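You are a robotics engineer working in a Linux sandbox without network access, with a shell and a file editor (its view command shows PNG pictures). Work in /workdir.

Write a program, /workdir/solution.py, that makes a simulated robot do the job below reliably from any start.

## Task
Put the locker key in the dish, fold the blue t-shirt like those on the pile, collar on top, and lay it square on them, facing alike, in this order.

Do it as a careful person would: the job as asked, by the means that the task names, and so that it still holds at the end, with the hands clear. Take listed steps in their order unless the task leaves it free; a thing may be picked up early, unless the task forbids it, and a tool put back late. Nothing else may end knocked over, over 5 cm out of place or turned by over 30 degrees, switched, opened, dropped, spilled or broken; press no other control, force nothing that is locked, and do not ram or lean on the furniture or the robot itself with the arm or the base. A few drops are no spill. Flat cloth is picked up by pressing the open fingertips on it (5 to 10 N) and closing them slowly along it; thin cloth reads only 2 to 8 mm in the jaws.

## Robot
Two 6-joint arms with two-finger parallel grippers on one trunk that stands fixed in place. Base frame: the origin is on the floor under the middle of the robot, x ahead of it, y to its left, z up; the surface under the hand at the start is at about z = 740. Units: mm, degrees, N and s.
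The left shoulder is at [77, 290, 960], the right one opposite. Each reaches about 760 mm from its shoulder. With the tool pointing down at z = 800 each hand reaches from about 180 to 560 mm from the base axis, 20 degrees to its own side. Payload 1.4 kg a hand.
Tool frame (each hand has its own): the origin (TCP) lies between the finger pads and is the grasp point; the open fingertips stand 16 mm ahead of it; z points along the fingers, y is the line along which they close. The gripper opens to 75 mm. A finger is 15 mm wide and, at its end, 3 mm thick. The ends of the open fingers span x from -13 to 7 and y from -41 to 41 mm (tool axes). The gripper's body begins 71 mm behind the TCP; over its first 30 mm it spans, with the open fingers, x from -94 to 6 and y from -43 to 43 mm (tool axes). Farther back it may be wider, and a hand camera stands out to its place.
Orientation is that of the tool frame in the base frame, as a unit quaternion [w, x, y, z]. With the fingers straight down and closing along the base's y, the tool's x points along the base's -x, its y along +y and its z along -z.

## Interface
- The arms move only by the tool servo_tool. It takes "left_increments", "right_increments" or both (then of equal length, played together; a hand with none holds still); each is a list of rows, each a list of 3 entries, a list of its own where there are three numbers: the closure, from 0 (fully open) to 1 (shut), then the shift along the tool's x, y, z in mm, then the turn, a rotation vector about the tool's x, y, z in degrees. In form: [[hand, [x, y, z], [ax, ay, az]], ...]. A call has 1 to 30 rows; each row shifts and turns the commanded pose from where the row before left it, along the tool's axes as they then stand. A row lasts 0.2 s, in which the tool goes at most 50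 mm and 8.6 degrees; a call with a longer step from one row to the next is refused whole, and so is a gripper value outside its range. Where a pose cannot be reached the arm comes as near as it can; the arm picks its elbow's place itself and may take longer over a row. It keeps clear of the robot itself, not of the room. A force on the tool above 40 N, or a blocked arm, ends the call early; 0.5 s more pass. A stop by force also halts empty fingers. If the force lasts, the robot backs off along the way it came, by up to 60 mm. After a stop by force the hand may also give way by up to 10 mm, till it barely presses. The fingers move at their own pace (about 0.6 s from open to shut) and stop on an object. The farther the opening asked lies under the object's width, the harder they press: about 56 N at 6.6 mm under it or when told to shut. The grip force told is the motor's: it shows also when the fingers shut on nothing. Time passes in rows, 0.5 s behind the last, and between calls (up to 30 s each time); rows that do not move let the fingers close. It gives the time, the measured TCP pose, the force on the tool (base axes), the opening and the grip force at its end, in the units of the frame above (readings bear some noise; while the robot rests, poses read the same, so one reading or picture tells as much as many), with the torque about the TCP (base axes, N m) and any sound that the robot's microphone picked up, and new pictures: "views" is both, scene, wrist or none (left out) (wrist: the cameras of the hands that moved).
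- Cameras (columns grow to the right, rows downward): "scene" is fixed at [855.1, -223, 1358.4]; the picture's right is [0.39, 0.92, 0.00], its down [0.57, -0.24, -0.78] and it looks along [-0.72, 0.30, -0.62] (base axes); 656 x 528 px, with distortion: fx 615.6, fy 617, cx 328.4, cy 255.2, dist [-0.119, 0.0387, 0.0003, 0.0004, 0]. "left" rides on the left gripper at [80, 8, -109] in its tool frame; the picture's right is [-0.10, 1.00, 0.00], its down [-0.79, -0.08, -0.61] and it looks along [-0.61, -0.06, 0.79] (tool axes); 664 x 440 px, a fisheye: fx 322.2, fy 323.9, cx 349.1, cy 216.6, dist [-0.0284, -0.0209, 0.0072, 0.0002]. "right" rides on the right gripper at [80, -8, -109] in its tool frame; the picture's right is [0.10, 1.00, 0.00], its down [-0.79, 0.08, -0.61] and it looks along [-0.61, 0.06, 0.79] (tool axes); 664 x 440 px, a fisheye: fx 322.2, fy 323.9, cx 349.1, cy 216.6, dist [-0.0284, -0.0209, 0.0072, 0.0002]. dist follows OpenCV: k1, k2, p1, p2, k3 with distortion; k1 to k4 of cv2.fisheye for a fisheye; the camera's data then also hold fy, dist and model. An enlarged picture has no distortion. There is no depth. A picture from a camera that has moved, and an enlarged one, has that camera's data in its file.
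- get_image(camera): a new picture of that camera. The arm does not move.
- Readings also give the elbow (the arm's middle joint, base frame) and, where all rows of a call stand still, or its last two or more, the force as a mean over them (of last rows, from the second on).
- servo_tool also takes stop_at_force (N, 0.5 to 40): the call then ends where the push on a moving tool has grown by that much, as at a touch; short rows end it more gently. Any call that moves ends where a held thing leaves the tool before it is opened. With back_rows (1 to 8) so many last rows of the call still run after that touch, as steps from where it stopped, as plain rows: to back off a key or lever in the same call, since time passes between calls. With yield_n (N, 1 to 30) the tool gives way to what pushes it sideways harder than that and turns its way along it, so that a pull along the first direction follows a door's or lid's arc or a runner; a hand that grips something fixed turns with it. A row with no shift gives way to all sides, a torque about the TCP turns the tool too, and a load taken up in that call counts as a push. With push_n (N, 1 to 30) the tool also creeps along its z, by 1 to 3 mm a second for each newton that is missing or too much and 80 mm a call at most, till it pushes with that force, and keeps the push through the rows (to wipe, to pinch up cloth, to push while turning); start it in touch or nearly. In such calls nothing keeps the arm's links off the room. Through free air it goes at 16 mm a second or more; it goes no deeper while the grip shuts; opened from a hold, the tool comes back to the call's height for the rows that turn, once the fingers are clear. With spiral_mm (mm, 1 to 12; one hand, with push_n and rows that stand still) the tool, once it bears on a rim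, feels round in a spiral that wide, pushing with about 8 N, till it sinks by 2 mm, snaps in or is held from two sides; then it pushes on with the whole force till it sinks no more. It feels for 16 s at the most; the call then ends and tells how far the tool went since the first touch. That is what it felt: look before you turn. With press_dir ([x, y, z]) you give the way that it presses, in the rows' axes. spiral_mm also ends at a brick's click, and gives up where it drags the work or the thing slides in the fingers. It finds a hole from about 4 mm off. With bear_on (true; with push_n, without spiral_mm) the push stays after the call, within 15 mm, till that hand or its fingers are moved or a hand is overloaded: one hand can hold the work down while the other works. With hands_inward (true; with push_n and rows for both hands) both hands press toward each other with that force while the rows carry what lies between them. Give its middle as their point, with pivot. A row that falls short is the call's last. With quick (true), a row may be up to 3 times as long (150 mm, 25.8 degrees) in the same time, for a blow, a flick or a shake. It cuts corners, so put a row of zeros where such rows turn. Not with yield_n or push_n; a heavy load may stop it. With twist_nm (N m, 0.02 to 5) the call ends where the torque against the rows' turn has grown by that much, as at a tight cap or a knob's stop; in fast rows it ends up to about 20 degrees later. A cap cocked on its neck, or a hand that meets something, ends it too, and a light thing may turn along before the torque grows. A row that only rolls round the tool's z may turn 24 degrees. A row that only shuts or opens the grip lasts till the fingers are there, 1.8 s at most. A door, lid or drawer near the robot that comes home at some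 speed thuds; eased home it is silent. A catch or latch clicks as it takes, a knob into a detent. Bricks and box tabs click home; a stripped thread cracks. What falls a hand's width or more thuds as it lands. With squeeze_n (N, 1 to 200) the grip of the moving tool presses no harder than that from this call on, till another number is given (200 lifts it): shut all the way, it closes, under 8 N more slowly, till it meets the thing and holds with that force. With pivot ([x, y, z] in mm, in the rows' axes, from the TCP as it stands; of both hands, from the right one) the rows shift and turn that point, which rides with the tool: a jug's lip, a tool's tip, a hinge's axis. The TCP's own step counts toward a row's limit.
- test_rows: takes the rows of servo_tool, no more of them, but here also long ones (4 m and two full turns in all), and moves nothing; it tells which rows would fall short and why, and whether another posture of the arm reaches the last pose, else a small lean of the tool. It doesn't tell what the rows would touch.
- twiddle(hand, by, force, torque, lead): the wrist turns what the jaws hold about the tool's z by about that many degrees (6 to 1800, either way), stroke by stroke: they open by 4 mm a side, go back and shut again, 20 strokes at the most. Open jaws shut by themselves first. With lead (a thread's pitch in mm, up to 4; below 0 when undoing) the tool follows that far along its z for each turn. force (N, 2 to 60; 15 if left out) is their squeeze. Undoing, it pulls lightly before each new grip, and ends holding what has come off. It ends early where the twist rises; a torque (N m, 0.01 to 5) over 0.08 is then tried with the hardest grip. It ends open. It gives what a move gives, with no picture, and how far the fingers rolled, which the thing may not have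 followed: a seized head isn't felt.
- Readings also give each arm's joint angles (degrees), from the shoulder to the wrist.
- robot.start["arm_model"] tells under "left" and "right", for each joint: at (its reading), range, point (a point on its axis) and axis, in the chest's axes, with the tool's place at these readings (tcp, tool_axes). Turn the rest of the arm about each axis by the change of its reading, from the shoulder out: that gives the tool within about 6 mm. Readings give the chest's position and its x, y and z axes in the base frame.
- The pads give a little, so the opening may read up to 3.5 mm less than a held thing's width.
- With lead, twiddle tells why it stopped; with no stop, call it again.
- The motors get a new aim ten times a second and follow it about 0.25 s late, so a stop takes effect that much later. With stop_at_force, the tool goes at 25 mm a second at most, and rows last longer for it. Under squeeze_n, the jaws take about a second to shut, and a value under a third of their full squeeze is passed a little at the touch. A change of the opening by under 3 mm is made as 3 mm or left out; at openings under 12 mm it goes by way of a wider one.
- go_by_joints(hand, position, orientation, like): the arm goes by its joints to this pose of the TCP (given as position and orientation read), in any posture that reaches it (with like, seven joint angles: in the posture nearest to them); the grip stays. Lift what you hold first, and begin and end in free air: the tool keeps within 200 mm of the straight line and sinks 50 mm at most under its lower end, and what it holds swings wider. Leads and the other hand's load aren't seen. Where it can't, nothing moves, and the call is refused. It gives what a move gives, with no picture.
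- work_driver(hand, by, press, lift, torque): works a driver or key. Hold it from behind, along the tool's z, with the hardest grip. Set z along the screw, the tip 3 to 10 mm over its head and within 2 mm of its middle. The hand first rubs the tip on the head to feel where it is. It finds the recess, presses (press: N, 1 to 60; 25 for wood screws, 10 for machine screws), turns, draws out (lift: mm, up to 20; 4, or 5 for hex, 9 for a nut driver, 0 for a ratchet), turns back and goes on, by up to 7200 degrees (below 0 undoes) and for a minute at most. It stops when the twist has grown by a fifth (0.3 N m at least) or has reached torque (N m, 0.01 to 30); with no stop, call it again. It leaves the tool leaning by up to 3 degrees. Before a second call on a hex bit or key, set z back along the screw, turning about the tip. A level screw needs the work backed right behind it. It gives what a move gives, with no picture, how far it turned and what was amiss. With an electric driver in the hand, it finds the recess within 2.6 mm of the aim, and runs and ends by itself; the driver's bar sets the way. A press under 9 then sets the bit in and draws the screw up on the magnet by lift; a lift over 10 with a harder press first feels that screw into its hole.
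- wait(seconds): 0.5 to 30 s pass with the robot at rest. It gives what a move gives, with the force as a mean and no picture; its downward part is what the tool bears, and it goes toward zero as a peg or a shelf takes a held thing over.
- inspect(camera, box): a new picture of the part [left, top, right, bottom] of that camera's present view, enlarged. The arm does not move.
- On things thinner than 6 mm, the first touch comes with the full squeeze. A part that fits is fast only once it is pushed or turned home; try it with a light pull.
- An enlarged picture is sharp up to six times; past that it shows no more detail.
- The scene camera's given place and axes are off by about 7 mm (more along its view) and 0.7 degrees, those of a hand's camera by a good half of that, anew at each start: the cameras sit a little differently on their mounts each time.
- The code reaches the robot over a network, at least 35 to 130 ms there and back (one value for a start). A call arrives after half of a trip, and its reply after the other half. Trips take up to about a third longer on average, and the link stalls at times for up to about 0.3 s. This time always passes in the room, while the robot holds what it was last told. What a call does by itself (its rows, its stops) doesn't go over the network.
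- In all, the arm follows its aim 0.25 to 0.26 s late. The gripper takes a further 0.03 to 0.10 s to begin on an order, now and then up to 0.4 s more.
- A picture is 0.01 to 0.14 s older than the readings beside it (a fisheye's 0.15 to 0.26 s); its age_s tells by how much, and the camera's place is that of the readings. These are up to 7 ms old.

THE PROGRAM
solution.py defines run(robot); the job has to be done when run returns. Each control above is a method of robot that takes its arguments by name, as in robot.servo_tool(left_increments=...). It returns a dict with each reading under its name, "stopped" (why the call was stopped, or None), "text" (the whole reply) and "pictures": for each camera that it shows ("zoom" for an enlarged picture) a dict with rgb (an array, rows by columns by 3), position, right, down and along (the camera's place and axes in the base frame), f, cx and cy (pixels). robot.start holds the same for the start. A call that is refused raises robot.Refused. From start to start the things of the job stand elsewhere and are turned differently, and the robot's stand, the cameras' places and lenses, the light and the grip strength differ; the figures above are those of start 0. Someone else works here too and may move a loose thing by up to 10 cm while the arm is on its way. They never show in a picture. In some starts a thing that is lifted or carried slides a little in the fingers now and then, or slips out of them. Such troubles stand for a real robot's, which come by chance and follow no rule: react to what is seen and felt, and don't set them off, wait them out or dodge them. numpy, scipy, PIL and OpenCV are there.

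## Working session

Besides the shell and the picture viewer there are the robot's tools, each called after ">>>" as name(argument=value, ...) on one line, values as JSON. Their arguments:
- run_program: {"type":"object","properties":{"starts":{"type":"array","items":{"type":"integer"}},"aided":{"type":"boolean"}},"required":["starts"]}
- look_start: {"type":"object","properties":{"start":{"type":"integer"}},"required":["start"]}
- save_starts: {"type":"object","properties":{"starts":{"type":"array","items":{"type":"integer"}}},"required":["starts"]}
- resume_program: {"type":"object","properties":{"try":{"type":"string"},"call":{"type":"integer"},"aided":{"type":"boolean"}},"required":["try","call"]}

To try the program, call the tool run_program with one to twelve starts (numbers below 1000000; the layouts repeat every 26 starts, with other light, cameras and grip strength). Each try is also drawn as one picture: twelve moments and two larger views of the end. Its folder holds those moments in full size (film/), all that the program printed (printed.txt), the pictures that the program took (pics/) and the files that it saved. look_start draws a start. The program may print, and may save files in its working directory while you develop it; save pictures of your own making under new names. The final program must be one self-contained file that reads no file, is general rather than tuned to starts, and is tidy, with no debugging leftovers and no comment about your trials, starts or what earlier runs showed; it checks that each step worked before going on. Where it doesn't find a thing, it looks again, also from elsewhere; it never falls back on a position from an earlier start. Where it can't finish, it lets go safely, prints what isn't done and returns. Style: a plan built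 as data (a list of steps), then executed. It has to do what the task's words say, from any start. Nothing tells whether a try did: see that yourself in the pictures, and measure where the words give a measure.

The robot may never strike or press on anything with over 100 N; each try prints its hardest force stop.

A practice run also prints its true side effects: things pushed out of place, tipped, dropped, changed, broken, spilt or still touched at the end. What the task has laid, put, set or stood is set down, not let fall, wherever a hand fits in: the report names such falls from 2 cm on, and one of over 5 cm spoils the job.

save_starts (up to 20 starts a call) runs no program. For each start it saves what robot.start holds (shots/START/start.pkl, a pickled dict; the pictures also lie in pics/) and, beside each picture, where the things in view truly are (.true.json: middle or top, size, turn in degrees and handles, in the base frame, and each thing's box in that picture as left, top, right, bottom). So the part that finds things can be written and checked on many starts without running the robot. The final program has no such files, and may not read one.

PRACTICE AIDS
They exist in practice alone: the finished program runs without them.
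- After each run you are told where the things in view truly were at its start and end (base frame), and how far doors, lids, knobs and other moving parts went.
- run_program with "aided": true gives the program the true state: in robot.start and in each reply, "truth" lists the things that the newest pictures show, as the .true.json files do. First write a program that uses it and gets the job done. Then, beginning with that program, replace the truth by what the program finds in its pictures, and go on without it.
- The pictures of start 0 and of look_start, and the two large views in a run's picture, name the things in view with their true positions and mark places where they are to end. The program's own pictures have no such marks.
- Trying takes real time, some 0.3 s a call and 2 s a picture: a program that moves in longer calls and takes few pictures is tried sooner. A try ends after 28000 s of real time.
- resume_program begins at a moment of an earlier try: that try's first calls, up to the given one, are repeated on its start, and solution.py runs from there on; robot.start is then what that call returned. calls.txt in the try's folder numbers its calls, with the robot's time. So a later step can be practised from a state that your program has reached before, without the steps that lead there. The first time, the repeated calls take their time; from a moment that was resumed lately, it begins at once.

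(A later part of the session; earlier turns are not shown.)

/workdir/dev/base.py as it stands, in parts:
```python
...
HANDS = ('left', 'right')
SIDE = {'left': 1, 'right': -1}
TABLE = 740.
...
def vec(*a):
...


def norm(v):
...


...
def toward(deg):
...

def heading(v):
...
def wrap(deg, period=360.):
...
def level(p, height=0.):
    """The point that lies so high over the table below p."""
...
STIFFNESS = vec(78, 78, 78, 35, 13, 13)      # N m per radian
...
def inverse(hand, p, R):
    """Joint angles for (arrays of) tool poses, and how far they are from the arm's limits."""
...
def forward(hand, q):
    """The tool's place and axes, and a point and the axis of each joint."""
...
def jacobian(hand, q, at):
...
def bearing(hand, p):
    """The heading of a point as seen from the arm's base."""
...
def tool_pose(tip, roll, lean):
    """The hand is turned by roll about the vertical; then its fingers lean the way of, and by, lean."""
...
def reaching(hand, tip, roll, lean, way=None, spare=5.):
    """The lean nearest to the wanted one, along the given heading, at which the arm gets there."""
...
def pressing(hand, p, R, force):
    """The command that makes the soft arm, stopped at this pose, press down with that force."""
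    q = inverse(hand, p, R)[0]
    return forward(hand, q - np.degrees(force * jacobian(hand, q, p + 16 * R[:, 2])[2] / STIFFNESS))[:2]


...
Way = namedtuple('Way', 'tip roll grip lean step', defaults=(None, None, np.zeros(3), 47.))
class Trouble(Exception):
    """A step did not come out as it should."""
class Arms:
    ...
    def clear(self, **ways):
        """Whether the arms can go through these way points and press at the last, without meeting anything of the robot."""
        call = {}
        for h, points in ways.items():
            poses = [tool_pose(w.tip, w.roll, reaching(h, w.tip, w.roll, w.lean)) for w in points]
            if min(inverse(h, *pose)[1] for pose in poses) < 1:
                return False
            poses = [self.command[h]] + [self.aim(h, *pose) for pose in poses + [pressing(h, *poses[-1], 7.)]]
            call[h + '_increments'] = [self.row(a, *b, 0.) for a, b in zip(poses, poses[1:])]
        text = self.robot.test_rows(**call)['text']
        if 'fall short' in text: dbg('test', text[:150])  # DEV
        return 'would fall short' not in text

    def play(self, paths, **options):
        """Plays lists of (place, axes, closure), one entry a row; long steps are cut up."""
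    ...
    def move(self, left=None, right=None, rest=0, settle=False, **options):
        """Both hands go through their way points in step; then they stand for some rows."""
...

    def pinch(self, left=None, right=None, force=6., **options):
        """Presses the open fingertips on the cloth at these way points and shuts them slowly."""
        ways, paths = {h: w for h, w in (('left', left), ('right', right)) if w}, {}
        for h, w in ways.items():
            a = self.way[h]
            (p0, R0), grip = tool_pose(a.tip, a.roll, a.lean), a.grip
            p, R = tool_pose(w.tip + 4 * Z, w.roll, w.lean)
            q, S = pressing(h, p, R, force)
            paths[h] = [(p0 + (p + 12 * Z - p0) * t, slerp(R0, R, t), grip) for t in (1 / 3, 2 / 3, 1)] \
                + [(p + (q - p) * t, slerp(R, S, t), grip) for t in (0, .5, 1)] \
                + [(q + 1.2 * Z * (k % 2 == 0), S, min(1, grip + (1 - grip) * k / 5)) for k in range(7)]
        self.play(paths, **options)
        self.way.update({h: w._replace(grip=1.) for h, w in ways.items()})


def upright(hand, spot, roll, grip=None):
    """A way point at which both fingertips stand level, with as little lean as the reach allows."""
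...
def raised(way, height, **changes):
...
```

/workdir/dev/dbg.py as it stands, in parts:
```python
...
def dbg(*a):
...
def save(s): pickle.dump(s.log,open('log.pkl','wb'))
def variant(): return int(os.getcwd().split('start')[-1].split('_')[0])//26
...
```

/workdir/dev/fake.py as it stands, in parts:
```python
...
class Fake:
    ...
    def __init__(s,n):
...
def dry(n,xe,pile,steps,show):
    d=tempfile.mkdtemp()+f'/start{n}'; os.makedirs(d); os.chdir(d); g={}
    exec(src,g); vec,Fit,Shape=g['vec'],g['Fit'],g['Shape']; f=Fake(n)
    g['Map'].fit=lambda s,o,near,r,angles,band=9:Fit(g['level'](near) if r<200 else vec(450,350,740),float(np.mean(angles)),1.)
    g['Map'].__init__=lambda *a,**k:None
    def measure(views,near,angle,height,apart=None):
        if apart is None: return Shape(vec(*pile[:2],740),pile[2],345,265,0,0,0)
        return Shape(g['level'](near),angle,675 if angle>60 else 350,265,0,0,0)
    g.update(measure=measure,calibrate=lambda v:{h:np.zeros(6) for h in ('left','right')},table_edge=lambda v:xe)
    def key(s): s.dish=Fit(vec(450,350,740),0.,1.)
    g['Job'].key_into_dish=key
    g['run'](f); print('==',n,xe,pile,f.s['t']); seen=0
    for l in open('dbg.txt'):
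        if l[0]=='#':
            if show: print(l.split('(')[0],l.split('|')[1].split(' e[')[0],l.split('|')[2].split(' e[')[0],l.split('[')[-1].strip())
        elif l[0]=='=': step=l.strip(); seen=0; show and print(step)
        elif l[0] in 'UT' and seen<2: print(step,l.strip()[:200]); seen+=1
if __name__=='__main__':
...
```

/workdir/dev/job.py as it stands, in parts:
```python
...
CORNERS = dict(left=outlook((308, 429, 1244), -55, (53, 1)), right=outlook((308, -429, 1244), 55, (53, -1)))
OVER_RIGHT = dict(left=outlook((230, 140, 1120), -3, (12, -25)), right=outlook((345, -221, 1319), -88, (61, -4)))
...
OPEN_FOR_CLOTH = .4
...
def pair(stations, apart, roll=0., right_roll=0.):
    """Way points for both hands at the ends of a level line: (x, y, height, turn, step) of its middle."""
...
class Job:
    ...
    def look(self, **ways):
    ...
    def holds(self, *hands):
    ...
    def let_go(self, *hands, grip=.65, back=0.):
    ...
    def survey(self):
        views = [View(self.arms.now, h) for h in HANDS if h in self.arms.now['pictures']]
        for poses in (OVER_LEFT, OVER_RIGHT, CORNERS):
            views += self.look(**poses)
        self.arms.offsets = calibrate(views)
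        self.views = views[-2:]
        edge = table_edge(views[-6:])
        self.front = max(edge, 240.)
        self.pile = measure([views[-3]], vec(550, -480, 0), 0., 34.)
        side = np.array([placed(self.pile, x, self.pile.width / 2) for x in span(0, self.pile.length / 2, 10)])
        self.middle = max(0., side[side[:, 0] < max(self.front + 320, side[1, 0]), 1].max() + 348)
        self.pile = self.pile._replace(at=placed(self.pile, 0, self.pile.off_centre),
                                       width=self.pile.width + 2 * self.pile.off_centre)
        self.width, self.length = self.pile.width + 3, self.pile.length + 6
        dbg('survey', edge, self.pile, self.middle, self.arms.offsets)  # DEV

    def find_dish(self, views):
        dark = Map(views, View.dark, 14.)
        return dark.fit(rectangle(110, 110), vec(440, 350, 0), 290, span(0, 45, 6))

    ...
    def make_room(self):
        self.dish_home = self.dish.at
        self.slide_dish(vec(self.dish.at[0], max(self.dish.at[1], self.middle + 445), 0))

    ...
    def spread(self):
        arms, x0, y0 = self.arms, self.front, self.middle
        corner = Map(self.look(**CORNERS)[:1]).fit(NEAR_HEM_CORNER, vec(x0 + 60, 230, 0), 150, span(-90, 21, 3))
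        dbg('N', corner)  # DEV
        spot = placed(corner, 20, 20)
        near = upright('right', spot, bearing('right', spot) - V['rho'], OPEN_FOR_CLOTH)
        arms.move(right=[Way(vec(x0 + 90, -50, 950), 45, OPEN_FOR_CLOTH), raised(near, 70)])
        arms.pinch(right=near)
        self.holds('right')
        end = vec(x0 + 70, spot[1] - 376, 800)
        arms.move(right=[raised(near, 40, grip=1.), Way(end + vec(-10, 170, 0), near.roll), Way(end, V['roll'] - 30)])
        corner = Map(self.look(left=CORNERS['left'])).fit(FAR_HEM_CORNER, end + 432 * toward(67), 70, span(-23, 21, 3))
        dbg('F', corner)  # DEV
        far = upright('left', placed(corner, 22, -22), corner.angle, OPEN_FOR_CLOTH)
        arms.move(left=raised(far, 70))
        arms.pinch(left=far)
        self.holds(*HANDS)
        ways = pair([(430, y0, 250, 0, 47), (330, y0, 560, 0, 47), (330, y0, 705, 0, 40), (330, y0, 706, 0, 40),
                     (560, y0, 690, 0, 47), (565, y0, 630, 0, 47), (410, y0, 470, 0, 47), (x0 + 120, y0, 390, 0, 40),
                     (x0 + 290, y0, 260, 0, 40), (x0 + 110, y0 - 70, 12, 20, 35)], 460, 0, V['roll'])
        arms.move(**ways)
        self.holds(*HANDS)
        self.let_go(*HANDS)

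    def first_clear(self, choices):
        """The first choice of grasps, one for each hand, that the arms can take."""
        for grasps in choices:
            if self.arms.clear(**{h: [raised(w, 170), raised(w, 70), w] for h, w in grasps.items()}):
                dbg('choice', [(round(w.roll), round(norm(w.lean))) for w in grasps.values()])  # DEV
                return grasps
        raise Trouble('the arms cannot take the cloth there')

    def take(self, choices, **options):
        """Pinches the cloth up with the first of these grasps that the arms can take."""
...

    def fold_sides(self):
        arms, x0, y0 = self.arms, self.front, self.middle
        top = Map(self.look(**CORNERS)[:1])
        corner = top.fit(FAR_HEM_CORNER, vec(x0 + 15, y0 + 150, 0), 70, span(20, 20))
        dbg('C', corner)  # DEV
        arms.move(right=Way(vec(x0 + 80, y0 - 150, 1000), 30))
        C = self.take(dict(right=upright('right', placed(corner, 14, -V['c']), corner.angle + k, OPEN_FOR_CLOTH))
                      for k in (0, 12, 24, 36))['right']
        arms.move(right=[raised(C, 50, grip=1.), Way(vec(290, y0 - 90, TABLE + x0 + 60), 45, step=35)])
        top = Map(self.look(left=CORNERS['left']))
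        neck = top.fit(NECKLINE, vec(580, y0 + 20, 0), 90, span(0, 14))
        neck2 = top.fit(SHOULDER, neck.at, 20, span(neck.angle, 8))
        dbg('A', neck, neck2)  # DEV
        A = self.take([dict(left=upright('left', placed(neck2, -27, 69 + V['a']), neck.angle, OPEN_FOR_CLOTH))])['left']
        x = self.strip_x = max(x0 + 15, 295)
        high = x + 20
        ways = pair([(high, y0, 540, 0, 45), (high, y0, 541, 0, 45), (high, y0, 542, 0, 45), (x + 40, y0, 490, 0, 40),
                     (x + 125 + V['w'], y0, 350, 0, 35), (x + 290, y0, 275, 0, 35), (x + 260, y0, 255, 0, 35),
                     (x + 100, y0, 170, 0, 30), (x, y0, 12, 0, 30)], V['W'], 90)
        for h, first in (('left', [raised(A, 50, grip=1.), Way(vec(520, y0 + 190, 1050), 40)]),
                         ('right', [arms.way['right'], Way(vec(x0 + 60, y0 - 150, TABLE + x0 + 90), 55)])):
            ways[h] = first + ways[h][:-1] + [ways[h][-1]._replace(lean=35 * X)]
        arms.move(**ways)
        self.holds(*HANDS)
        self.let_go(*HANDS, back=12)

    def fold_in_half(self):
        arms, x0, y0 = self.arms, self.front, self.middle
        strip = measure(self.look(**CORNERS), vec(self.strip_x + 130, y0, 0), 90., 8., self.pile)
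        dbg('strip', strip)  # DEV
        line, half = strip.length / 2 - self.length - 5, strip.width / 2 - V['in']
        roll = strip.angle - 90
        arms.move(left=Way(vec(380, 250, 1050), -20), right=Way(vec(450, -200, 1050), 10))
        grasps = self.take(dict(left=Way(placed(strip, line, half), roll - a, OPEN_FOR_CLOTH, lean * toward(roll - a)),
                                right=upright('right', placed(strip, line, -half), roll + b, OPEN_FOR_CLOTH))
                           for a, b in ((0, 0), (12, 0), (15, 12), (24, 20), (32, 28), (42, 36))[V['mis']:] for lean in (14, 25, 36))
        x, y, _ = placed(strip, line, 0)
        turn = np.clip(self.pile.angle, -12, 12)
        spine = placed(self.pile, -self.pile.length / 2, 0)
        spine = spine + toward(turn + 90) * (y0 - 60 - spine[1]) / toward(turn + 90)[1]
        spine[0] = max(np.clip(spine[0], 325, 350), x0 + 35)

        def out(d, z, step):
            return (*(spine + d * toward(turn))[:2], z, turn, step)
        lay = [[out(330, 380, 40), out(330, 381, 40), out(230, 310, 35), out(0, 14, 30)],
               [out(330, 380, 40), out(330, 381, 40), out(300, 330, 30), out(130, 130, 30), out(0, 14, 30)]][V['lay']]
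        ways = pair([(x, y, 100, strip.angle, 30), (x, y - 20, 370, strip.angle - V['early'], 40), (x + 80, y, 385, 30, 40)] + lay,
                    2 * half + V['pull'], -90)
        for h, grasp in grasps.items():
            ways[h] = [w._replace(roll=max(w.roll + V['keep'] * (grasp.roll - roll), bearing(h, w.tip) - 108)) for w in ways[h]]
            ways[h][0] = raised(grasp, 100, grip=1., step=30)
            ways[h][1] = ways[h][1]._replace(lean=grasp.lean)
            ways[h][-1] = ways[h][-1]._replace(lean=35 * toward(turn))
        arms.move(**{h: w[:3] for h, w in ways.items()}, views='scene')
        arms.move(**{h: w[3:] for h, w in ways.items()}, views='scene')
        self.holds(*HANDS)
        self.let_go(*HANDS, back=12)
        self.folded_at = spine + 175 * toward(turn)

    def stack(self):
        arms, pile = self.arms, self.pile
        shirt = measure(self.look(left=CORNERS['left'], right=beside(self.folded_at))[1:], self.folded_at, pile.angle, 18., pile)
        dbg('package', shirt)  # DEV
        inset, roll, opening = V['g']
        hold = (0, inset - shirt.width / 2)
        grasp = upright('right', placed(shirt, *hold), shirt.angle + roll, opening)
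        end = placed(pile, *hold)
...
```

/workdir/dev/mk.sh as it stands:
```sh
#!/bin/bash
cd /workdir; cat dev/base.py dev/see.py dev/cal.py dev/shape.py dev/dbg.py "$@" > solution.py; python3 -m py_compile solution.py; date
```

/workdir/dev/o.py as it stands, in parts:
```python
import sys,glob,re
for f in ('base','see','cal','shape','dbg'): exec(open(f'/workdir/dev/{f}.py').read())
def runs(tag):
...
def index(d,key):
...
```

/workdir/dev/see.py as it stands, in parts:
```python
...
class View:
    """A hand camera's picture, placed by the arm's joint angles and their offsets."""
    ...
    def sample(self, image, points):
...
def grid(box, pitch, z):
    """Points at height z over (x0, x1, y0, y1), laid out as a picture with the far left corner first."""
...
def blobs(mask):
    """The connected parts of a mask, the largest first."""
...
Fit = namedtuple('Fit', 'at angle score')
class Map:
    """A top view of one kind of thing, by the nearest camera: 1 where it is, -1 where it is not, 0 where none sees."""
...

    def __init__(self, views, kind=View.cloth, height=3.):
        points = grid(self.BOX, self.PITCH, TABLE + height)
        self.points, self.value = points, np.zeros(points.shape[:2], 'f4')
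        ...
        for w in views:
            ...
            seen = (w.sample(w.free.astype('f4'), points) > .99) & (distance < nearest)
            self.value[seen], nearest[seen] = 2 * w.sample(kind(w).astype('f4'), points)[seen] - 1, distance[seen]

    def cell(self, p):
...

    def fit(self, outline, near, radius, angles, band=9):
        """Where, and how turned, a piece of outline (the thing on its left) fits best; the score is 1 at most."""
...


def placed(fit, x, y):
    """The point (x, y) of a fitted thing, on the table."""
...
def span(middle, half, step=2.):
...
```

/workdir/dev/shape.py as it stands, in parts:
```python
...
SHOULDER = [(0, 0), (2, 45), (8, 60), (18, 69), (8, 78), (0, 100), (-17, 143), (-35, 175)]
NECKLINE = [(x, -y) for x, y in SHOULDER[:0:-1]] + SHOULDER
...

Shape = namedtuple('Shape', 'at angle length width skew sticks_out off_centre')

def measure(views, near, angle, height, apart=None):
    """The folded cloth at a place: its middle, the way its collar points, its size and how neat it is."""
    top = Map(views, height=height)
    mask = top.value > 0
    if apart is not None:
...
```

View /workdir/view/s.png

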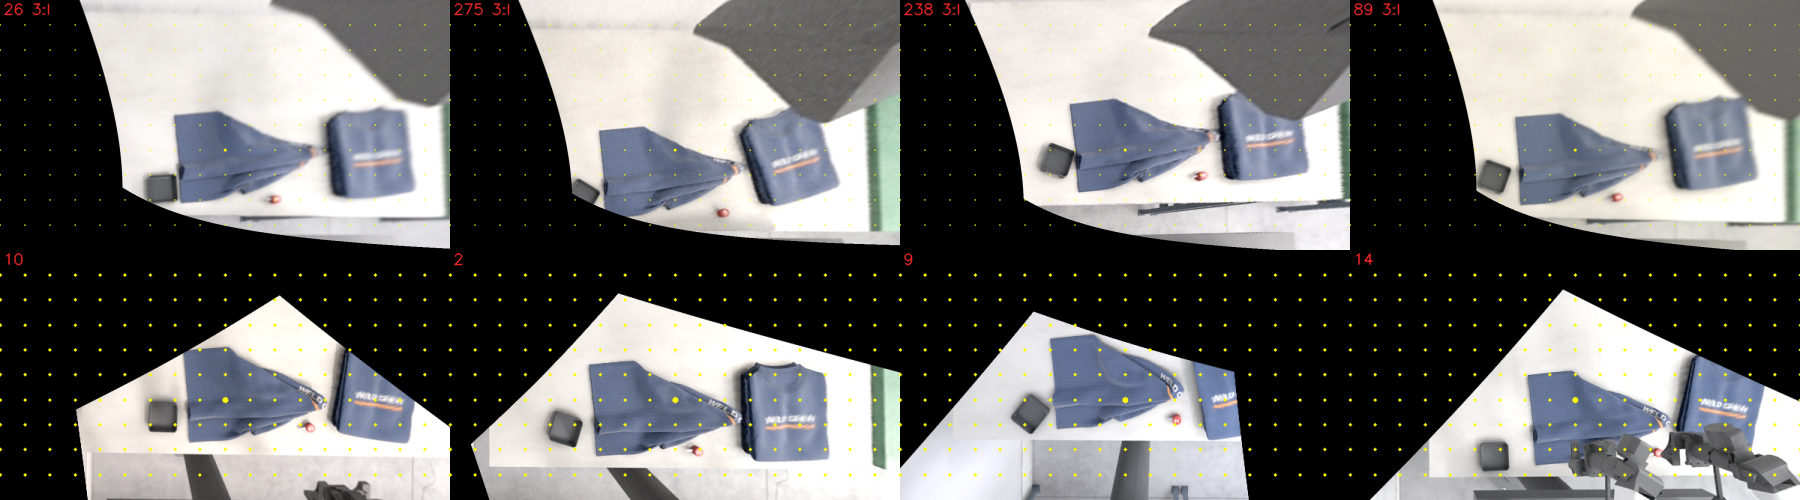

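```bash
cd /workdir && cp dev/job.py dev/job_strip.py && python3 - <<'EOF'
b=open('dev/base.py').read()
b=b.replace('''    """The command that makes the soft arm, stopped at this pose, press down with that force."""
    q = inverse(hand, p, R)[0]
    return forward(hand, q - np.degrees(force * jacobian(hand, q, p + 16 * R[:, 2])[2] / STIFFNESS))[:2]''','''    """The command that makes the soft arm, held at this pose, exert that force with its fingertips."""
    q = inverse(hand, p, R)[0]
    return forward(hand, q + np.degrees(force @ jacobian(hand, q, p + 16 * R[:, 2])[:3] / STIFFNESS))[:2]''')
b=b.replace("pressing(h, *poses[-1], 7.)","pressing(h, *poses[-1], -7 * Z)").replace("pressing(h, p, R, force)","pressing(h, p, R, -force * Z)")
b=b.replace('''    def pinch(self,''','''    def shove(self, hand, ways, forces):
        """Takes one hand through close way points, exerting the given force at each."""
        poses = [tool_pose(w.tip, w.roll, reaching(hand, w.tip, w.roll, w.lean)) for w in ways]
        self.play({hand: [(*pressing(hand, *pose, f), 1.) for pose, f in zip(poses, forces)]})
        self.way[hand] = ways[-1]._replace(lean=reaching(hand, *ways[-1][:2], ways[-1].lean))

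    def pinch(self,''')
open('dev/base.py','w').write(b)

s=open('dev/see.py').read()
s=s.replace('''    def __init__(self, views, kind=View.cloth, height=3.):
        points = grid(self.BOX, self.PITCH, TABLE + height)''','''    def __init__(self, views, kind=View.cloth, height=3., solid=False):
        points = grid(self.BOX, self.PITCH, TABLE + height)''')
s=s.replace('''            self.value[seen], nearest[seen] = 2 * w.sample(kind(w).astype('f4'), points)[seen] - 1, distance[seen]
''','''            mask = kind(w).astype('f4')
            value = w.sample(mask, points)
            if solid:       # the sides of a block show beside its top; its foot tells them apart
                value = np.minimum(value, w.sample(mask, points - height * Z))
            self.value[seen], nearest[seen] = 2 * value[seen] - 1, distance[seen]
''')
s=s.replace('''    def fit(self, outline''','''    def extent(self, start, angle, limit, width=16.):
        """How far the thing reaches from a point along a heading."""
        steps = np.arange(0, limit, 1.)
        points = start + steps[:, None, None] * toward(angle) + span(0, width / 2)[:, None] * toward(angle + 90)
        value = cv2.remap(self.value, *np.moveaxis(self.cell(points), 2, 0).astype('f4'), cv2.INTER_LINEAR).mean(1)
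        return steps[np.argmax(np.cumsum(np.where(value > 0, .5, 1) * value))]

    def fit(self, outline''')
open('dev/see.py','w').write(s)

s=open('dev/shape.py').read()
s=s.replace('''Shape = namedtuple''','''def find_stripe(views, near, angle, height=4.):
    """The middle of the stripe on a shirt's chest, the way to the collar, and the stripe's length."""
    top = Map(views, View.stripe, height)
    mask = (top.value > 0) & (np.linalg.norm(top.points - level(near), axis=2) < 210)
    parts = blobs(cv2.dilate(mask.astype('u1'), np.ones((15, 15))))
    points = top.points[parts[0] & mask] if parts else []
    if len(points) < 60:
        raise Trouble('the stripe on the shirt is not in sight')
    along = np.linalg.svd(points - points.mean(0), full_matrices=False)[2][0]
    ends = np.percentile((points - points.mean(0)) @ along, [1, 99])
    return Fit(level(points.mean(0) + ends.mean() * along), angle + wrap(heading(along) + 90 - angle, 180), np.ptp(ends))


def folded_outline(length, width):
    half = [(length / 2 + x - 18, y) for x, y in SHOULDER[:-2]] + [(length / 2 - 24, width / 2), (-length / 2, width / 2)]
    return half + [(x, -y) for x, y in half[::-1]]


Shape = namedtuple''')
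s=s.replace("    top = Map(views, height=height)\n","    top = Map(views, height=height, solid=True)\n")
open('dev/shape.py','w').write(s)

open('dev/push.py','w').write('''

# ---------------------------------------------------------------- sliding the pile (points of the table as complex numbers)
FRICTION_RADIUS = 150.
TOP_LEVER = .5              # pressing on top draws the middle of the friction toward the fingers
STAND_OFF = 35.
Push = namedtuple('Push', 'point way lever amount')


def flat(p):
    return p[0] + 1j * p[1]


def slid(push):
    """How the pile's middle shifts, in the pile's own axes, and how it turns under (arrays of) pushes."""
    turn = push.amount * push.lever * (np.conj(push.point) * push.way).imag / FRICTION_RADIUS ** 2
    return (1 - push.lever) * push.point * (1 - np.exp(1j * turn)) \\
        + push.way * push.amount * np.exp(.5j * turn) * np.sinc(turn / 2 / np.pi), turn


def next_push(pile, goal, nearest, leftmost, from_top):
    """The first of the two pushes by the right hand that bring the pile best to the goal."""
    a, b = pile.length / 2, pile.width / 2
    spots = [(side * (depth + 1j * along), -side * np.exp(1j * slant), 1.)
             for side, depth, half in ((-1, a, b - 35), (1j, b, a - 45), (-1j, b, a - 45))
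             for along in np.linspace(-half, half, 5) for slant in (-.35, 0, .35)]
    if from_top:
        spots = [(x, np.exp(1j * np.radians(k)), TOP_LEVER) for x in (50 - a, 0, a - 65) for k in range(0, 360, 15)]
    pushes = Push(*(np.array(c) for c in zip(*[(*s, d) for s in spots for d in np.geomspace(12, 260, 14)])))
    shift, turn = slid(pushes)
    base, corners = flat((60, -300)), [x * a + 1j * y * b for x in (-1, 1) for y in (-1, 1)]

    def outcome(at, angle):
        axis, end, end_axis = np.exp(1j * angle), at + np.exp(1j * angle) * shift, np.exp(1j * (angle + turn))
        bad = (end.real < nearest) | (np.max([(end + end_axis * c).imag for c in corners], 0) > leftmost)
        for middle, ax, back in ((at, axis, STAND_OFF * (not from_top)), (end, end_axis, 0)):
            arm = middle + ax * (pushes.point - back * pushes.way) - base
            inward = -(ax * pushes.way * np.conj(arm)).real / abs(arm) * (not from_top)
            bad = bad | (abs(arm) > 660) | (arm.real < 200) | (inward * (abs(arm) - 480) > 50)
        miss = np.hypot(abs(end - flat(goal.at)), 150 * (angle + turn - np.radians(goal.angle)))
        return end, angle + turn, miss, .04 * pushes.amount + 1e3 * bad

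    at, angle, miss, effort = outcome(flat(pile.at), np.radians(pile.angle))
    later = sum(outcome(at[:, None], angle[:, None])[2:]).min(1) + 8
    return Push(*(c[np.argmin(effort + .15 * miss + np.minimum(miss, later))] for c in pushes))


def push_path(pile, push):
    """The places that the fingertips pass, and the heading of the push at each."""
    shift, turn = slid(push._replace(amount=np.linspace(0, push.amount, int(push.amount / 16) + 2)))
    axis = np.exp(1j * np.radians(pile.angle))
    points = flat(pile.at) + axis * (shift + np.exp(1j * turn) * push.point)
    after = pile._replace(at=level(pile.at + vec((axis * shift[-1]).real, (axis * shift[-1]).imag, 0)),
                          angle=pile.angle + np.degrees(turn[-1]))
    return [vec(p.real, p.imag, TABLE) for p in points], pile.angle + np.degrees(np.angle(push.way) + turn), after
''')

j=open('dev/job.py').read()
a=j.index("        self.front = max(edge, 240.)"); c=j.index("    def find_dish")
j=j[:a]+'''        self.front, self.middle = edge, 110.
        self.pile = measure([views[-3]], vec(550, -480, 0), 0., 34.)
        dbg('survey', edge, self.pile, self.arms.offsets)  # DEV

'''+j[c:]
j=j.replace("max(self.dish.at[1], self.middle + 445)","max(self.dish.at[1], self.middle + 370)")
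j=j.replace("end = vec(x0 + 70, spot[1] - 376, 800)","end = level(spot + vec(3, -376, 0), 60)")
j=j.replace("Way(vec(x0 + 90, -50, 950), 45, OPEN_FOR_CLOTH)","Way(vec(max(x0 + 90, 330), -50, 950), 45, OPEN_FOR_CLOTH)")
a=j.index("                     (560, y0, 690, 0, 47), (565"); c=j.index("    def first_clear")
j=j[:a]+'''                     (560, y0, 690, 0, 47), (570, y0, 640, 0, 47), (V['out'], y0, 545, 0, 40), (V['out'], y0, V['down'], 0, 40),
                     (290, y0, V['down'] - V['out'] + 300, 0, 35), (285, y0, 25, 0, 35)], 460, 0, V['roll'])
        arms.move(**ways)
        self.holds(*HANDS)
        self.let_go(*HANDS)

'''+j[c:]
a=j.index("    def fold_sides(self):")
j=j[:a]+'''    def fold_in_half(self):
        arms, x0, y0 = self.arms, self.front, self.middle
        views = self.look(**CORNERS)
        stripe, top = find_stripe(views, vec(540, y0, 0), 0.), Map(views)
        line = placed(stripe, -V['spine'], 0)
        reach = {h: top.extent(line, stripe.angle + 90 * SIDE[h], 290) for h in HANDS}
        dbg('flat', stripe, reach)  # DEV
        self.take([{h: upright(h, line + (reach[h] - 20) * toward(stripe.angle + 90 * SIDE[h]), stripe.angle + 90,
                               OPEN_FOR_CLOTH) for h in HANDS}])
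        x, y, _ = line
        turn = V['phi']
        spine = vec(max(330, x0 + 5) - 125 * np.sin(np.radians(turn)), y0, 0)

        def out(d, z, step):
            return (*(spine + d * toward(turn))[:2], z, turn, step)
        apart = sum(reach.values()) - 40
        ways = pair([(x, y, 60, stripe.angle, 30), (x + 60, y0, 400, 0, 40), out(335, 400, 40), out(335, 401, 40),
                     out(310, 345, 30), out(130, 135, 30), out(0, 14, 30)], max(apart, 435) + V['pull'], 90)
        for h in HANDS:
            ways[h][-1] = ways[h][-1]._replace(lean=30 * toward(turn))
        arms.move(**ways)
        self.holds(*HANDS)
        self.let_go(*HANDS, back=12)
        self.half = Fit(level(spine), turn, 1.)

    def find_pile(self, near, height):
        pose = OVER_RIGHT['right']
        views = self.look(right=pose._replace(tip=vec(pose.tip[0], np.clip(near.at[1] + 270, -221, -90), pose.tip[2])))
        top, outline = Map(views, height=height, solid=True), folded_outline(near.length, near.width)
        fit = top.fit(outline, near.at, 120, span(near.angle, 35, 5), 13)
        fit = top.fit(outline, fit.at, 20, span(fit.angle, 4, 1))
        dbg('pile', near[:2], fit)  # DEV
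        if fit.score < .3:
            raise Trouble('the pile is not in sight')
        return near._replace(at=fit.at, angle=fit.angle)

    def slide_pile(self, goal, leftmost, from_top):
        arms, height = self.arms, 34. if from_top else 46.
        for _ in range(8):
            pile = self.pile
            if norm(pile.at - goal.at) < 18 and abs(pile.angle - goal.angle) < 6:
                return
            push = next_push(pile, goal, min(self.front + 90, goal.at[0]), leftmost, from_top)
            dbg('push', np.round([push.point.real, push.point.imag, np.degrees(np.angle(push.way)), push.amount]))  # DEV
            points, headings, after = push_path(pile, push)
            first, last = toward(headings[0]), toward(headings[-1])
            if from_top:
                ways = [Way(p + 41 * Z, bearing('right', p), 1.) for p in points]
                forces = [5 * toward(a) - 6 * Z for a in headings]
                arms.move(right=[raised(ways[0], 130), raised(ways[0], 45), raised(ways[0], 22, step=15)])
                arms.shove('right', [raised(ways[0], k) for k in (14, 7, 0, 0, 0, 0, 0)] + ways + ways[-1:] * 4,
                           [0 * Z] * 3 + [-1.5 * k * Z for k in (1, 2, 3, 4)] + forces + [forces[-1], -5 * Z, -2 * Z, 0 * Z])
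                arms.move(right=raised(ways[-1], 130))
            else:
                ahead = bearing('right', points[len(points) // 2])
                roll = ahead + wrap(headings.mean() - ahead, 180) + headings - headings.mean()
                ways = [Way(p + 12 * Z, np.clip(r, ahead - 95, ahead + 95), 1., 8 * toward(a))
                        for p, r, a in zip(points, roll, headings)]
                start, end = (w._replace(tip=w.tip - STAND_OFF * d) for w, d in ((ways[0], first), (ways[-1], last)))
                arms.move(right=[raised(start, 170), raised(start, 70), start._replace(step=20)])
                arms.shove('right', [start._replace(tip=start.tip + k * first) for k in (12, 24)] + ways + ways[-1:],
                           [0 * Z] * 2 + [3 * toward(a) for a in headings] + [3 * last])
                arms.move(right=[end._replace(step=20), raised(end, 170)])
            self.pile = self.find_pile(after, height)
        raise Trouble('the pile does not come where it should')

    def fetch_pile(self):
        self.pile = self.pile_home = self.find_pile(self.pile, 34.)
        self.slide_pile(Fit(level(V['work']), V['work'][2], 1.), -105, True)

    def pile_back(self):
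        self.slide_pile(self.pile_home, 0., False)

    def fold_onto_pile(self):
        arms, pile = self.arms, self.pile
        views = self.look(**CORNERS)
        top = Map(views, height=6.)
        stripe = find_stripe(views, placed(self.half, 118, 0), self.half.angle, 8.)
        neck = top.fit(NECKLINE[2:-2], placed(stripe, 214, 0), 40, span(stripe.angle, 10))
        axis = Fit(stripe.at, heading(neck.at - stripe.at), 1.)
        inset = pile.width / 2 - V['inset']
        back = top.extent(placed(axis, 0, -inset), axis.angle + 180, 170)
        front = top.extent(placed(axis, 0, -inset), axis.angle, 270)
        shoulder = norm(neck.at - stripe.at) - 10
        dbg('half', stripe, neck, axis.angle, back, front, shoulder)  # DEV
        B, A = placed(axis, 18 - back, -inset), placed(axis, min(front, shoulder) - 22, -inset)
        arms.move(left=Way(vec(380, 250, 1050), -20), right=Way(vec(450, -200, 1050), 10))
        roll = axis.angle
        grasps = self.take(dict(left=Way(B, roll - a, V['open'], lean * toward(roll - a)), right=upright('right', A, roll + b, V['open']))
                           for a, b in ((0, 0), (12, 0), (15, 12), (24, 20), (32, 28), (42, 36)) for lean in (14, 25, 36))
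        apart = norm(A - B) + V['stretch']
        centre = -(22 + 28 - 18) / 2

        def over(u, z, step):
            return (*placed(pile, centre, u - pile.width / 2 + 6)[:2], z + 39, pile.angle + 90, step)
        x, y, _ = (A + B) / 2
        path = [(20, 520, 45), (20, 521, 45), (20, 522, 45), (40, 490, 40), (125 + V['w'], 350, 35), (290, 275, 35), (260, 255, 35),
                (100, 170, 30), (0, 14, 30)]
        ways = pair([(x, y, 100, roll + 90, 30), (x - 30, y - 10, 400, roll + 70, 40), (x - 60, y - 60, 545, roll + 55, 40)]
                    + [over(*p) for p in path], apart, -90)
        for h, grasp in grasps.items():
            ways[h][0] = raised(grasp, 100, grip=1., step=30)
            ways[h][1] = ways[h][1]._replace(lean=grasp.lean)
            ways[h][-1] = ways[h][-1]._replace(lean=30 * toward(pile.angle + 90))
        arms.move(**{h: w[:6] for h, w in ways.items()}, views='scene')
        arms.move(**{h: w[6:] for h, w in ways.items()}, views='scene')
        self.holds(*HANDS)
        self.let_go(*HANDS, back=12)

    def check(self):
        self.look(**CORNERS)
        self.pile = self.find_pile(self.pile, 50.)
        views = [View(self.arms.now, 'right', self.arms.offsets['right'])]
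        dbg('laid', measure(views, self.pile.at, self.pile.angle, 50.))  # DEV
'''
open('dev/job.py','w').write(j)
m=open('dev/mk.sh').read().replace('dev/shape.py','dev/shape.py dev/push.py'); open('dev/mk.sh','w').write(m)
o=open('dev/o.py').read().replace("'shape','dbg'","'shape','push','dbg'"); open('dev/o.py','w').write(o)

f=open('dev/fake.py').read()
a=f.index("    def measure("); c=f.index("    def key(s)")
f=f[:a]+'''    g.update(measure=lambda v,near,angle,height,apart=None:Shape(vec(*pile[:2],740),pile[2],345,265,0,0,0),calibrate=lambda v:{h:np.zeros(6) for h in ('left','right')},table_edge=lambda v:xe,
      find_stripe=lambda v,near,angle,height=4:Fit(g['level'](near),angle,160))
    g['Map'].extent=lambda s,st,a,limit,width=16:{290:237,170:118,270:205}[limit]
    f.g=g
'''+f[c:]
f=f.replace("elif l[0] in 'UT' and seen<2","elif l.startswith('push') or l[0] in 'UT' and seen<9")
open('dev/fake.py','w').write(f)
EOF
cat > dev/e9.py <<'EOF'
V={}
def run(robot):
    v=variant()%12
    V.update(rho=20,roll=120,out=[620,600][v%2],down=[490,520][v//2%2],spine=118,phi=[-6,-14][v//3%2],pull=10,work=(470,-340,-62),inset=8,open=[.4,.25][v//6],stretch=6,w=15)
    j=Job(robot)
    try:
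        for step in (j.survey,j.key_into_dish,j.make_room,j.spread,j.fold_in_half,j.fetch_pile,j.fold_onto_pile,j.check,j.pile_back,j.dish_back,j.check):
            dbg('==',step.__name__); step()
    except Trouble as e: dbg('TROUBLE',e); print(e)
    finally: save(j.arms)
EOF
dev/mk.sh dev/job.py dev/e9.py; time python3 dev/fake.py 0 "3,240,(540,-446,12)" "29,340,(557,-435,-2)" "81,240,(475,-369,2)" "107,190,(495,-542,-11)" "133,290,(624,-412,6)"
```

```text
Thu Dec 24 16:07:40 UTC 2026
== 3 240 (540, -446, 12) 248.6
== fetch_pile push [-122.    0.   75.  205.]
== fetch_pile push [ 108.    0. -120.  260.]
== fetch_pile push [-122.    0.   75.   80.]
== fetch_pile push [  0.   0. 105.  24.]
== pile_back push [ 128. -132.   90.  128.]
== pile_back push [-64. 132. -90. 205.]
== 29 340 (557, -435, -2) 247.2
== fetch_pile push [108.   0. -90. 162.]
== fetch_pile push [-122.    0.  135.  260.]
== fetch_pile push [108.   0. -90.  31.]
== fetch_pile push [-122.    0.  105.   24.]
== pile_back push [ 128. -132.   90.  101.]
== pile_back push [-128.  132.  -70.  162.]
== 81 240 (475, -369, 2) 242.8
== fetch_pile push [ 108.    0. -105.  205.]
== fetch_pile push [-122.    0.  105.  260.]
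== pile_back push [ 128. -132.   90.  101.]
== pile_back push [-128.  132.  -90.   39.]
== pile_back push [ -64.  132. -110.  128.]
== pile_back push [ -64. -132.  110.   50.]
== 107 190 (495, -542, -11) 251.0
== fetch_pile push [-122.    0.  105.  260.]
== fetch_pile push [ 108.    0. -120.   80.]
== pile_back push [-172.  -98.  -20.  162.]
== pile_back push [-128. -132.  110.   12.]
== pile_back push [  64.  132. -110.  128.]
== pile_back push [-128. -132.  110.   31.]
== pile_back push [-128.  132. -110.   24.]
== 133 290 (624, -412, 6) 235.8
== fetch_pile push [-122.    0.  120.  162.]
== fetch_pile push [ 108.    0. -105.  205.]
== fetch_pile push [-122.    0.  105.  101.]
== pile_back push [-172.  -98.  -20.  162.]
== pile_back push [-172.  -98.   20.   50.]
== pile_back push [ -64. -132.   70.   19.]
real	0m9.416s
user	0m9.050s
sys	0m0.538s
```

>>> run_program(starts=[3,26,59,89,117,146,174,204,232,238,275,294], aided=true)

```text
start 3: the program ran to its end; ended at 313 s after 88 calls; force stops 0; side effects: crew pile was pushed out of place; picture: runs/019_start3/film.png
truly, at the start (base frame, mm): locker key middle [339.0, -194.0, 748.0], turned 101.0 degrees; dish top [479.0, 390.0, 744.0], turned -88.0 degrees; blue t-shirt middle [467.0, 16.0, 755.0], its own corners (two of the hem, then the upper outer ends) [[648.0, 304.0, 742.0], [287.0, 276.0, 742.0], [372.0, 12.0, 741.0], [561.0, 31.0, 741.0]], the middle of its top edge [453.0, -71.0, 772.0], 39% lying open; dish middle [479.0, 390.0, 752.0], turned -88.0 degrees
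truly, at the end (base frame, mm): locker key middle [478.0, 470.0, 752.0], turned 174.0 degrees; dish top [479.0, 474.0, 744.0], turned -91.0 degrees; blue t-shirt middle [584.0, -484.0, 794.0], its own corners (two of the hem, then the upper outer ends) [[713.0, -483.0, 782.0], [724.0, -438.0, 784.0], [605.0, -424.0, 788.0], [622.0, -524.0, 787.0]], the middle of its top edge [744.0, -430.0, 796.0], 25% lying open
the pile does not come where it should

start 26: the program ran to its end; ended at 216 s after 62 calls; force stops 1, the hardest at 40 N; side effects: crew pile was pushed out of place; picture: runs/019_start26/film.png
truly, at the start (base frame, mm): locker key middle [303.0, -184.0, 748.0], turned 86.0 degrees; dish top [340.0, 257.0, 744.0], turned -86.0 degrees; blue t-shirt middle [467.0, -84.0, 755.0], its own corners (two of the hem, then the upper outer ends) [[648.0, 204.0, 742.0], [287.0, 176.0, 742.0], [372.0, -88.0, 741.0], [561.0, -69.0, 741.0]], the middle of its top edge [453.0, -171.0, 772.0], 39% lying open; dish middle [340.0, 257.0, 752.0], turned -86.0 degrees
truly, at the end (base frame, mm): locker key middle [333.0, 479.0, 752.0], turned 152.0 degrees; dish top [339.0, 480.0, 744.0], turned -87.0 degrees; blue t-shirt middle [457.0, -606.0, 793.0], its own corners (two of the hem, then the upper outer ends) [[570.0, -696.0, 781.0], [531.0, -709.0, 789.0], [525.0, -608.0, 789.0], [480.0, -646.0, 780.0]], the middle of its top edge [617.0, -647.0, 793.0], 25% lying open; folded blue t-shirt middle [506.0, -606.0, 769.0], turned -116.0 degrees; folded blue t-shirt middle [519.0, -607.0, 749.0], turned -127.0 degrees
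the arm stopped: stopped in row 10 (right hand): the force on the tool passed its limit at 40 N (the readings are from after the stop); the commanded pose is now the measured one

start 59: the program ran to its end; ended at 182 s after 53 calls; force stops 0; side effects: crew pile was pushed out of place; crew tee is still touched; picture: runs/019_start59/film.png
truly, at the start (base frame, mm): locker key middle [302.0, -99.0, 748.0], turned 104.0 degrees; dish top [357.0, 350.0, 744.0], turned -92.0 degrees; blue t-shirt middle [467.0, 16.0, 755.0], its own corners (two of the hem, then the upper outer ends) [[648.0, 304.0, 742.0], [287.0, 276.0, 742.0], [372.0, 12.0, 741.0], [561.0, 31.0, 741.0]], the middle of its top edge [453.0, -71.0, 772.0], 39% lying open; dish middle [357.0, 350.0, 752.0], turned -92.0 degrees
truly, at the end (base frame, mm): locker key middle [364.0, 480.0, 752.0], turned 175.0 degrees; dish top [359.0, 478.0, 744.0], turned -92.0 degrees; blue t-shirt middle [426.0, -312.0, 798.0], its own corners (two of the hem, then the upper outer ends) [[381.0, -414.0, 781.0], [471.0, -468.0, 780.0], [508.0, -332.0, 788.0], [387.0, -355.0, 780.0]], the middle of its top edge [535.0, -433.0, 784.0], 22% lying open; folded blue t-shirt middle [468.0, -368.0, 749.0], turned -152.0 degrees; folded blue t-shirt middle [478.0, -355.0, 769.0], turned -150.0 degrees
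the arm stopped: out of reach

start 89: the program ran to its end; ended at 197 s after 58 calls; force stops 0; side effects: crew pile was pushed out of place; crew tee is still touched; picture: runs/019_start89/film.png
truly, at the start (base frame, mm): locker key middle [320.0, -144.0, 748.0], turned 106.0 degrees; dish top [393.0, 340.0, 744.0], turned -109.0 degrees; blue t-shirt middle [467.0, -34.0, 755.0], its own corners (two of the hem, then the upper outer ends) [[648.0, 254.0, 742.0], [287.0, 226.0, 742.0], [372.0, -38.0, 741.0], [561.0, -19.0, 741.0]], the middle of its top edge [453.0, -121.0, 772.0], 39% lying open; dish middle [393.0, 340.0, 752.0], turned -109.0 degrees; folded blue t-shirt middle [543.0, -500.0, 769.0], turned -80.0 degrees; folded blue t-shirt middle [559.0, -497.0, 749.0], turned -82.0 degrees
truly, at the end (base frame, mm): locker key middle [389.0, 474.0, 752.0], turned 170.0 degrees; dish top [390.0, 481.0, 744.0], turned -111.0 degrees; blue t-shirt middle [446.0, -330.0, 793.0], its own corners (two of the hem, then the upper outer ends) [[461.0, -443.0, 781.0], [433.0, -481.0, 789.0], [502.0, -361.0, 788.0], [399.0, -383.0, 780.0]], the middle of its top edge [546.0, -466.0, 784.0], 26% lying open; folded blue t-shirt middle [460.0, -355.0, 769.0], turned -147.0 degrees; folded blue t-shirt middle [464.0, -368.0, 749.0], turned -151.0 degrees
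the arm stopped: out of reach

start 117: the program ran to its end; ended at 100 s after 34 calls; force stops 0; side effects: none; picture: runs/019_start117/film.png
truly, at the start (base frame, mm): locker key middle [300.0, -273.0, 748.0], turned 57.0 degrees; dish top [384.0, 335.0, 744.0], turned -73.0 degrees; blue t-shirt middle [467.0, -34.0, 755.0], its own corners (two of the hem, then the upper outer ends) [[648.0, 254.0, 742.0], [287.0, 226.0, 742.0], [372.0, -38.0, 741.0], [561.0, -19.0, 741.0]], the middle of its top edge [453.0, -121.0, 772.0], 39% lying open; dish middle [384.0, 335.0, 752.0], turned -73.0 degrees
truly, at the end (base frame, mm): locker key middle [383.0, 481.0, 752.0], turned 140.0 degrees; dish top [383.0, 472.0, 744.0], turned -74.0 degrees; blue t-shirt middle [519.0, 82.0, 754.0], its own corners (two of the hem, then the upper outer ends) [[298.0, 336.0, 767.0], [268.0, -130.0, 746.0], [629.0, -146.0, 742.0], [639.0, 344.0, 741.0]], the middle of its top edge [620.0, 75.0, 742.0], 56% lying open
the stripe on the shirt is not in sight

start 146: the program ran to its end; ended at 232 s after 69 calls; force stops 1, the hardest at 40 N; side effects: crew pile was pushed out of place; crew tee is still touched; picture: runs/019_start146/film.png
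truly, at the start (base frame, mm): locker key middle [367.0, -302.0, 748.0], turned 67.0 degrees; dish top [380.0, 266.0, 744.0], turned -117.0 degrees; blue t-shirt middle [467.0, -84.0, 755.0], its own corners (two of the hem, then the upper outer ends) [[648.0, 204.0, 742.0], [287.0, 176.0, 742.0], [372.0, -88.0, 741.0], [561.0, -69.0, 741.0]], the middle of its top edge [453.0, -171.0, 772.0], 39% lying open; dish middle [380.0, 266.0, 752.0], turned -117.0 degrees; folded blue t-shirt middle [476.0, -539.0, 769.0], turned -88.0 degrees; folded blue t-shirt middle [494.0, -545.0, 749.0], turned -91.0 degrees
truly, at the end (base frame, mm): locker key middle [379.0, 476.0, 752.0], turned 141.0 degrees; dish top [376.0, 481.0, 744.0], turned -117.0 degrees; blue t-shirt middle [465.0, -575.0, 795.0], its own corners (two of the hem, then the upper outer ends) [[551.0, -653.0, 781.0], [612.0, -664.0, 781.0], [514.0, -535.0, 788.0], [506.0, -628.0, 780.0]], the middle of its top edge [642.0, -579.0, 781.0], 25% lying open; folded blue t-shirt middle [514.0, -569.0, 769.0], turned -99.0 degrees; folded blue t-shirt middle [534.0, -561.0, 749.0], turned -117.0 degrees
the arm stopped: stopped in row 4 (right hand): the force on the tool passed its limit at 40 N (the readings are from after the stop); the commanded pose is now the measured one

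start 174: the program ran to its end; ended at 275 s after 80 calls; force stops 0; side effects: none; picture: runs/019_start174/film.png
truly, at the start (base frame, mm): locker key middle [302.0, -183.0, 748.0], turned 50.0 degrees; dish top [321.0, 424.0, 744.0], turned -95.0 degrees; blue t-shirt middle [467.0, 16.0, 755.0], its own corners (two of the hem, then the upper outer ends) [[648.0, 304.0, 742.0], [287.0, 276.0, 742.0], [372.0, 12.0, 741.0], [561.0, 31.0, 741.0]], the middle of its top edge [453.0, -71.0, 772.0], 39% lying open; dish middle [321.0, 424.0, 752.0], turned -95.0 degrees; folded blue t-shirt middle [555.0, -393.0, 769.0], turned -90.0 degrees; folded blue t-shirt middle [573.0, -401.0, 749.0], turned -92.0 degrees
truly, at the end (base frame, mm): locker key middle [325.0, 431.0, 752.0], turned 165.0 degrees; dish top [319.0, 429.0, 744.0], turned -96.0 degrees; blue t-shirt middle [519.0, -432.0, 792.0], its own corners (two of the hem, then the upper outer ends) [[630.0, -460.0, 781.0], [681.0, -508.0, 786.0], [625.0, -396.0, 787.0], [510.0, -485.0, 780.0]], the middle of its top edge [683.0, -430.0, 784.0], 26% lying open

start 204: the program ran to its end; ended at 225 s after 66 calls; force stops 0; side effects: crew pile was pushed out of place; picture: runs/019_start204/film.png
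truly, at the start (base frame, mm): locker key middle [291.0, -192.0, 748.0], turned 66.0 degrees; dish top [380.0, 447.0, 744.0], turned -77.0 degrees; blue t-shirt middle [467.0, 16.0, 755.0], its own corners (two of the hem, then the upper outer ends) [[648.0, 304.0, 742.0], [287.0, 276.0, 742.0], [372.0, 12.0, 741.0], [561.0, 31.0, 741.0]], the middle of its top edge [453.0, -71.0, 772.0], 39% lying open; dish middle [380.0, 447.0, 752.0], turned -77.0 degrees; folded blue t-shirt middle [472.0, -413.0, 769.0], turned -95.0 degrees
truly, at the end (base frame, mm): locker key middle [383.0, 479.0, 752.0], turned 159.0 degrees; dish top [378.0, 476.0, 744.0], turned -78.0 degrees; blue t-shirt middle [496.0, 98.0, 750.0], its own corners (two of the hem, then the upper outer ends) [[618.0, 341.0, 742.0], [649.0, -110.0, 747.0], [526.0, -153.0, 765.0], [593.0, 322.0, 773.0]], the middle of its top edge [643.0, 67.0, 746.0], 43% lying open; dish middle [378.0, 476.0, 752.0], turned -78.0 degrees
the pile does not come where it should

start 232: the program ran to its end; ended at 322 s after 93 calls; force stops 0; side effects: none; picture: runs/019_start232/film.png
truly, at the start (base frame, mm): locker key middle [328.0, -306.0, 748.0], turned 100.0 degrees; dish top [479.0, 326.0, 744.0], turned -75.0 degrees; blue t-shirt middle [467.0, -84.0, 755.0], its own corners (two of the hem, then the upper outer ends) [[648.0, 204.0, 742.0], [287.0, 176.0, 742.0], [372.0, -88.0, 741.0], [561.0, -69.0, 741.0]], the middle of its top edge [453.0, -171.0, 772.0], 39% lying open; dish middle [479.0, 326.0, 752.0], turned -75.0 degrees; folded blue t-shirt middle [542.0, -533.0, 769.0], turned -82.0 degrees; folded blue t-shirt middle [558.0, -530.0, 749.0], turned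 -85.0 degrees
truly, at the end (base frame, mm): locker key middle [481.0, 326.0, 752.0], turned -133.0 degrees; dish top [479.0, 331.0, 744.0], turned -75.0 degrees; blue t-shirt middle [506.0, -582.0, 792.0], its own corners (two of the hem, then the upper outer ends) [[622.0, -624.0, 781.0], [608.0, -614.0, 796.0], [566.0, -555.0, 789.0], [548.0, -617.0, 780.0]], the middle of its top edge [663.0, -531.0, 787.0], 25% lying open

start 238: the program ran to its end; ended at 256 s after 75 calls; force stops 0; side effects: none; picture: runs/019_start238/film.png
truly, at the start (base frame, mm): locker key middle [389.0, -299.0, 748.0], turned 89.0 degrees; dish top [459.0, 266.0, 744.0], turned -112.0 degrees; blue t-shirt middle [517.0, -84.0, 755.0], its own corners (two of the hem, then the upper outer ends) [[698.0, 204.0, 742.0], [337.0, 176.0, 742.0], [422.0, -88.0, 741.0], [611.0, -69.0, 741.0]], the middle of its top edge [503.0, -171.0, 772.0], 39% lying open; dish middle [459.0, 266.0, 752.0], turned -112.0 degrees
truly, at the end (base frame, mm): locker key middle [461.0, 280.0, 752.0], turned 135.0 degrees; dish top [462.0, 274.0, 744.0], turned -114.0 degrees; blue t-shirt middle [561.0, -576.0, 795.0], its own corners (two of the hem, then the upper outer ends) [[690.0, -536.0, 781.0], [691.0, -662.0, 797.0], [643.0, -562.0, 780.0], [568.0, -607.0, 780.0]], the middle of its top edge [723.0, -558.0, 781.0], 25% lying open

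start 275: the program ran to its end; ended at 316 s after 88 calls; force stops 0; side effects: crew pile was pushed out of place; picture: runs/019_start275/film.png
truly, at the start (base frame, mm): locker key middle [269.0, -183.0, 748.0], turned 41.0 degrees; dish top [319.0, 377.0, 744.0], turned -122.0 degrees; blue t-shirt middle [417.0, 16.0, 755.0], its own corners (two of the hem, then the upper outer ends) [[598.0, 304.0, 742.0], [237.0, 276.0, 742.0], [322.0, 12.0, 741.0], [511.0, 31.0, 741.0]], the middle of its top edge [403.0, -71.0, 772.0], 39% lying open; dish middle [319.0, 377.0, 752.0], turned -122.0 degrees; folded blue t-shirt middle [488.0, -429.0, 769.0], turned -73.0 degrees; folded blue t-shirt middle [503.0, -432.0, 749.0], turned -75.0 degrees
truly, at the end (base frame, mm): locker key middle [303.0, 469.0, 752.0], turned 150.0 degrees; dish top [308.0, 473.0, 744.0], turned -123.0 degrees; blue t-shirt middle [513.0, -438.0, 792.0], its own corners (two of the hem, then the upper outer ends) [[611.0, -496.0, 781.0], [675.0, -478.0, 781.0], [558.0, -411.0, 795.0], [564.0, -486.0, 783.0]], the middle of its top edge [676.0, -422.0, 783.0], 25% lying open
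the pile does not come where it should

start 294: the program ran to its end; ended at 159 s after 47 calls; force stops 0; side effects: crew pile was pushed out of place; picture: runs/019_start294/film.png
truly, at the start (base frame, mm): locker key middle [373.0, -114.0, 748.0], turned 94.0 degrees; dish top [476.0, 399.0, 744.0], turned -116.0 degrees; blue t-shirt middle [517.0, 16.0, 755.0], its own corners (two of the hem, then the upper outer ends) [[698.0, 304.0, 742.0], [337.0, 276.0, 742.0], [422.0, 12.0, 741.0], [611.0, 31.0, 741.0]], the middle of its top edge [503.0, -71.0, 772.0], 39% lying open; folded blue t-shirt middle [537.0, -429.0, 769.0], turned -88.0 degrees; folded blue t-shirt middle [555.0, -435.0, 749.0], turned -91.0 degrees; dish middle [476.0, 399.0, 752.0], turned -116.0 degrees
truly, at the end (base frame, mm): locker key middle [465.0, 473.0, 752.0], turned 162.0 degrees; dish top [469.0, 477.0, 744.0], turned -114.0 degrees; blue t-shirt middle [513.0, 118.0, 752.0], its own corners (two of the hem, then the upper outer ends) [[586.0, 351.0, 742.0], [580.0, 34.0, 741.0], [369.0, -146.0, 741.0], [691.0, 309.0, 746.0]], the middle of its top edge [556.0, -27.0, 746.0], 41% lying open
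the stripe on the shirt is not in sight
```

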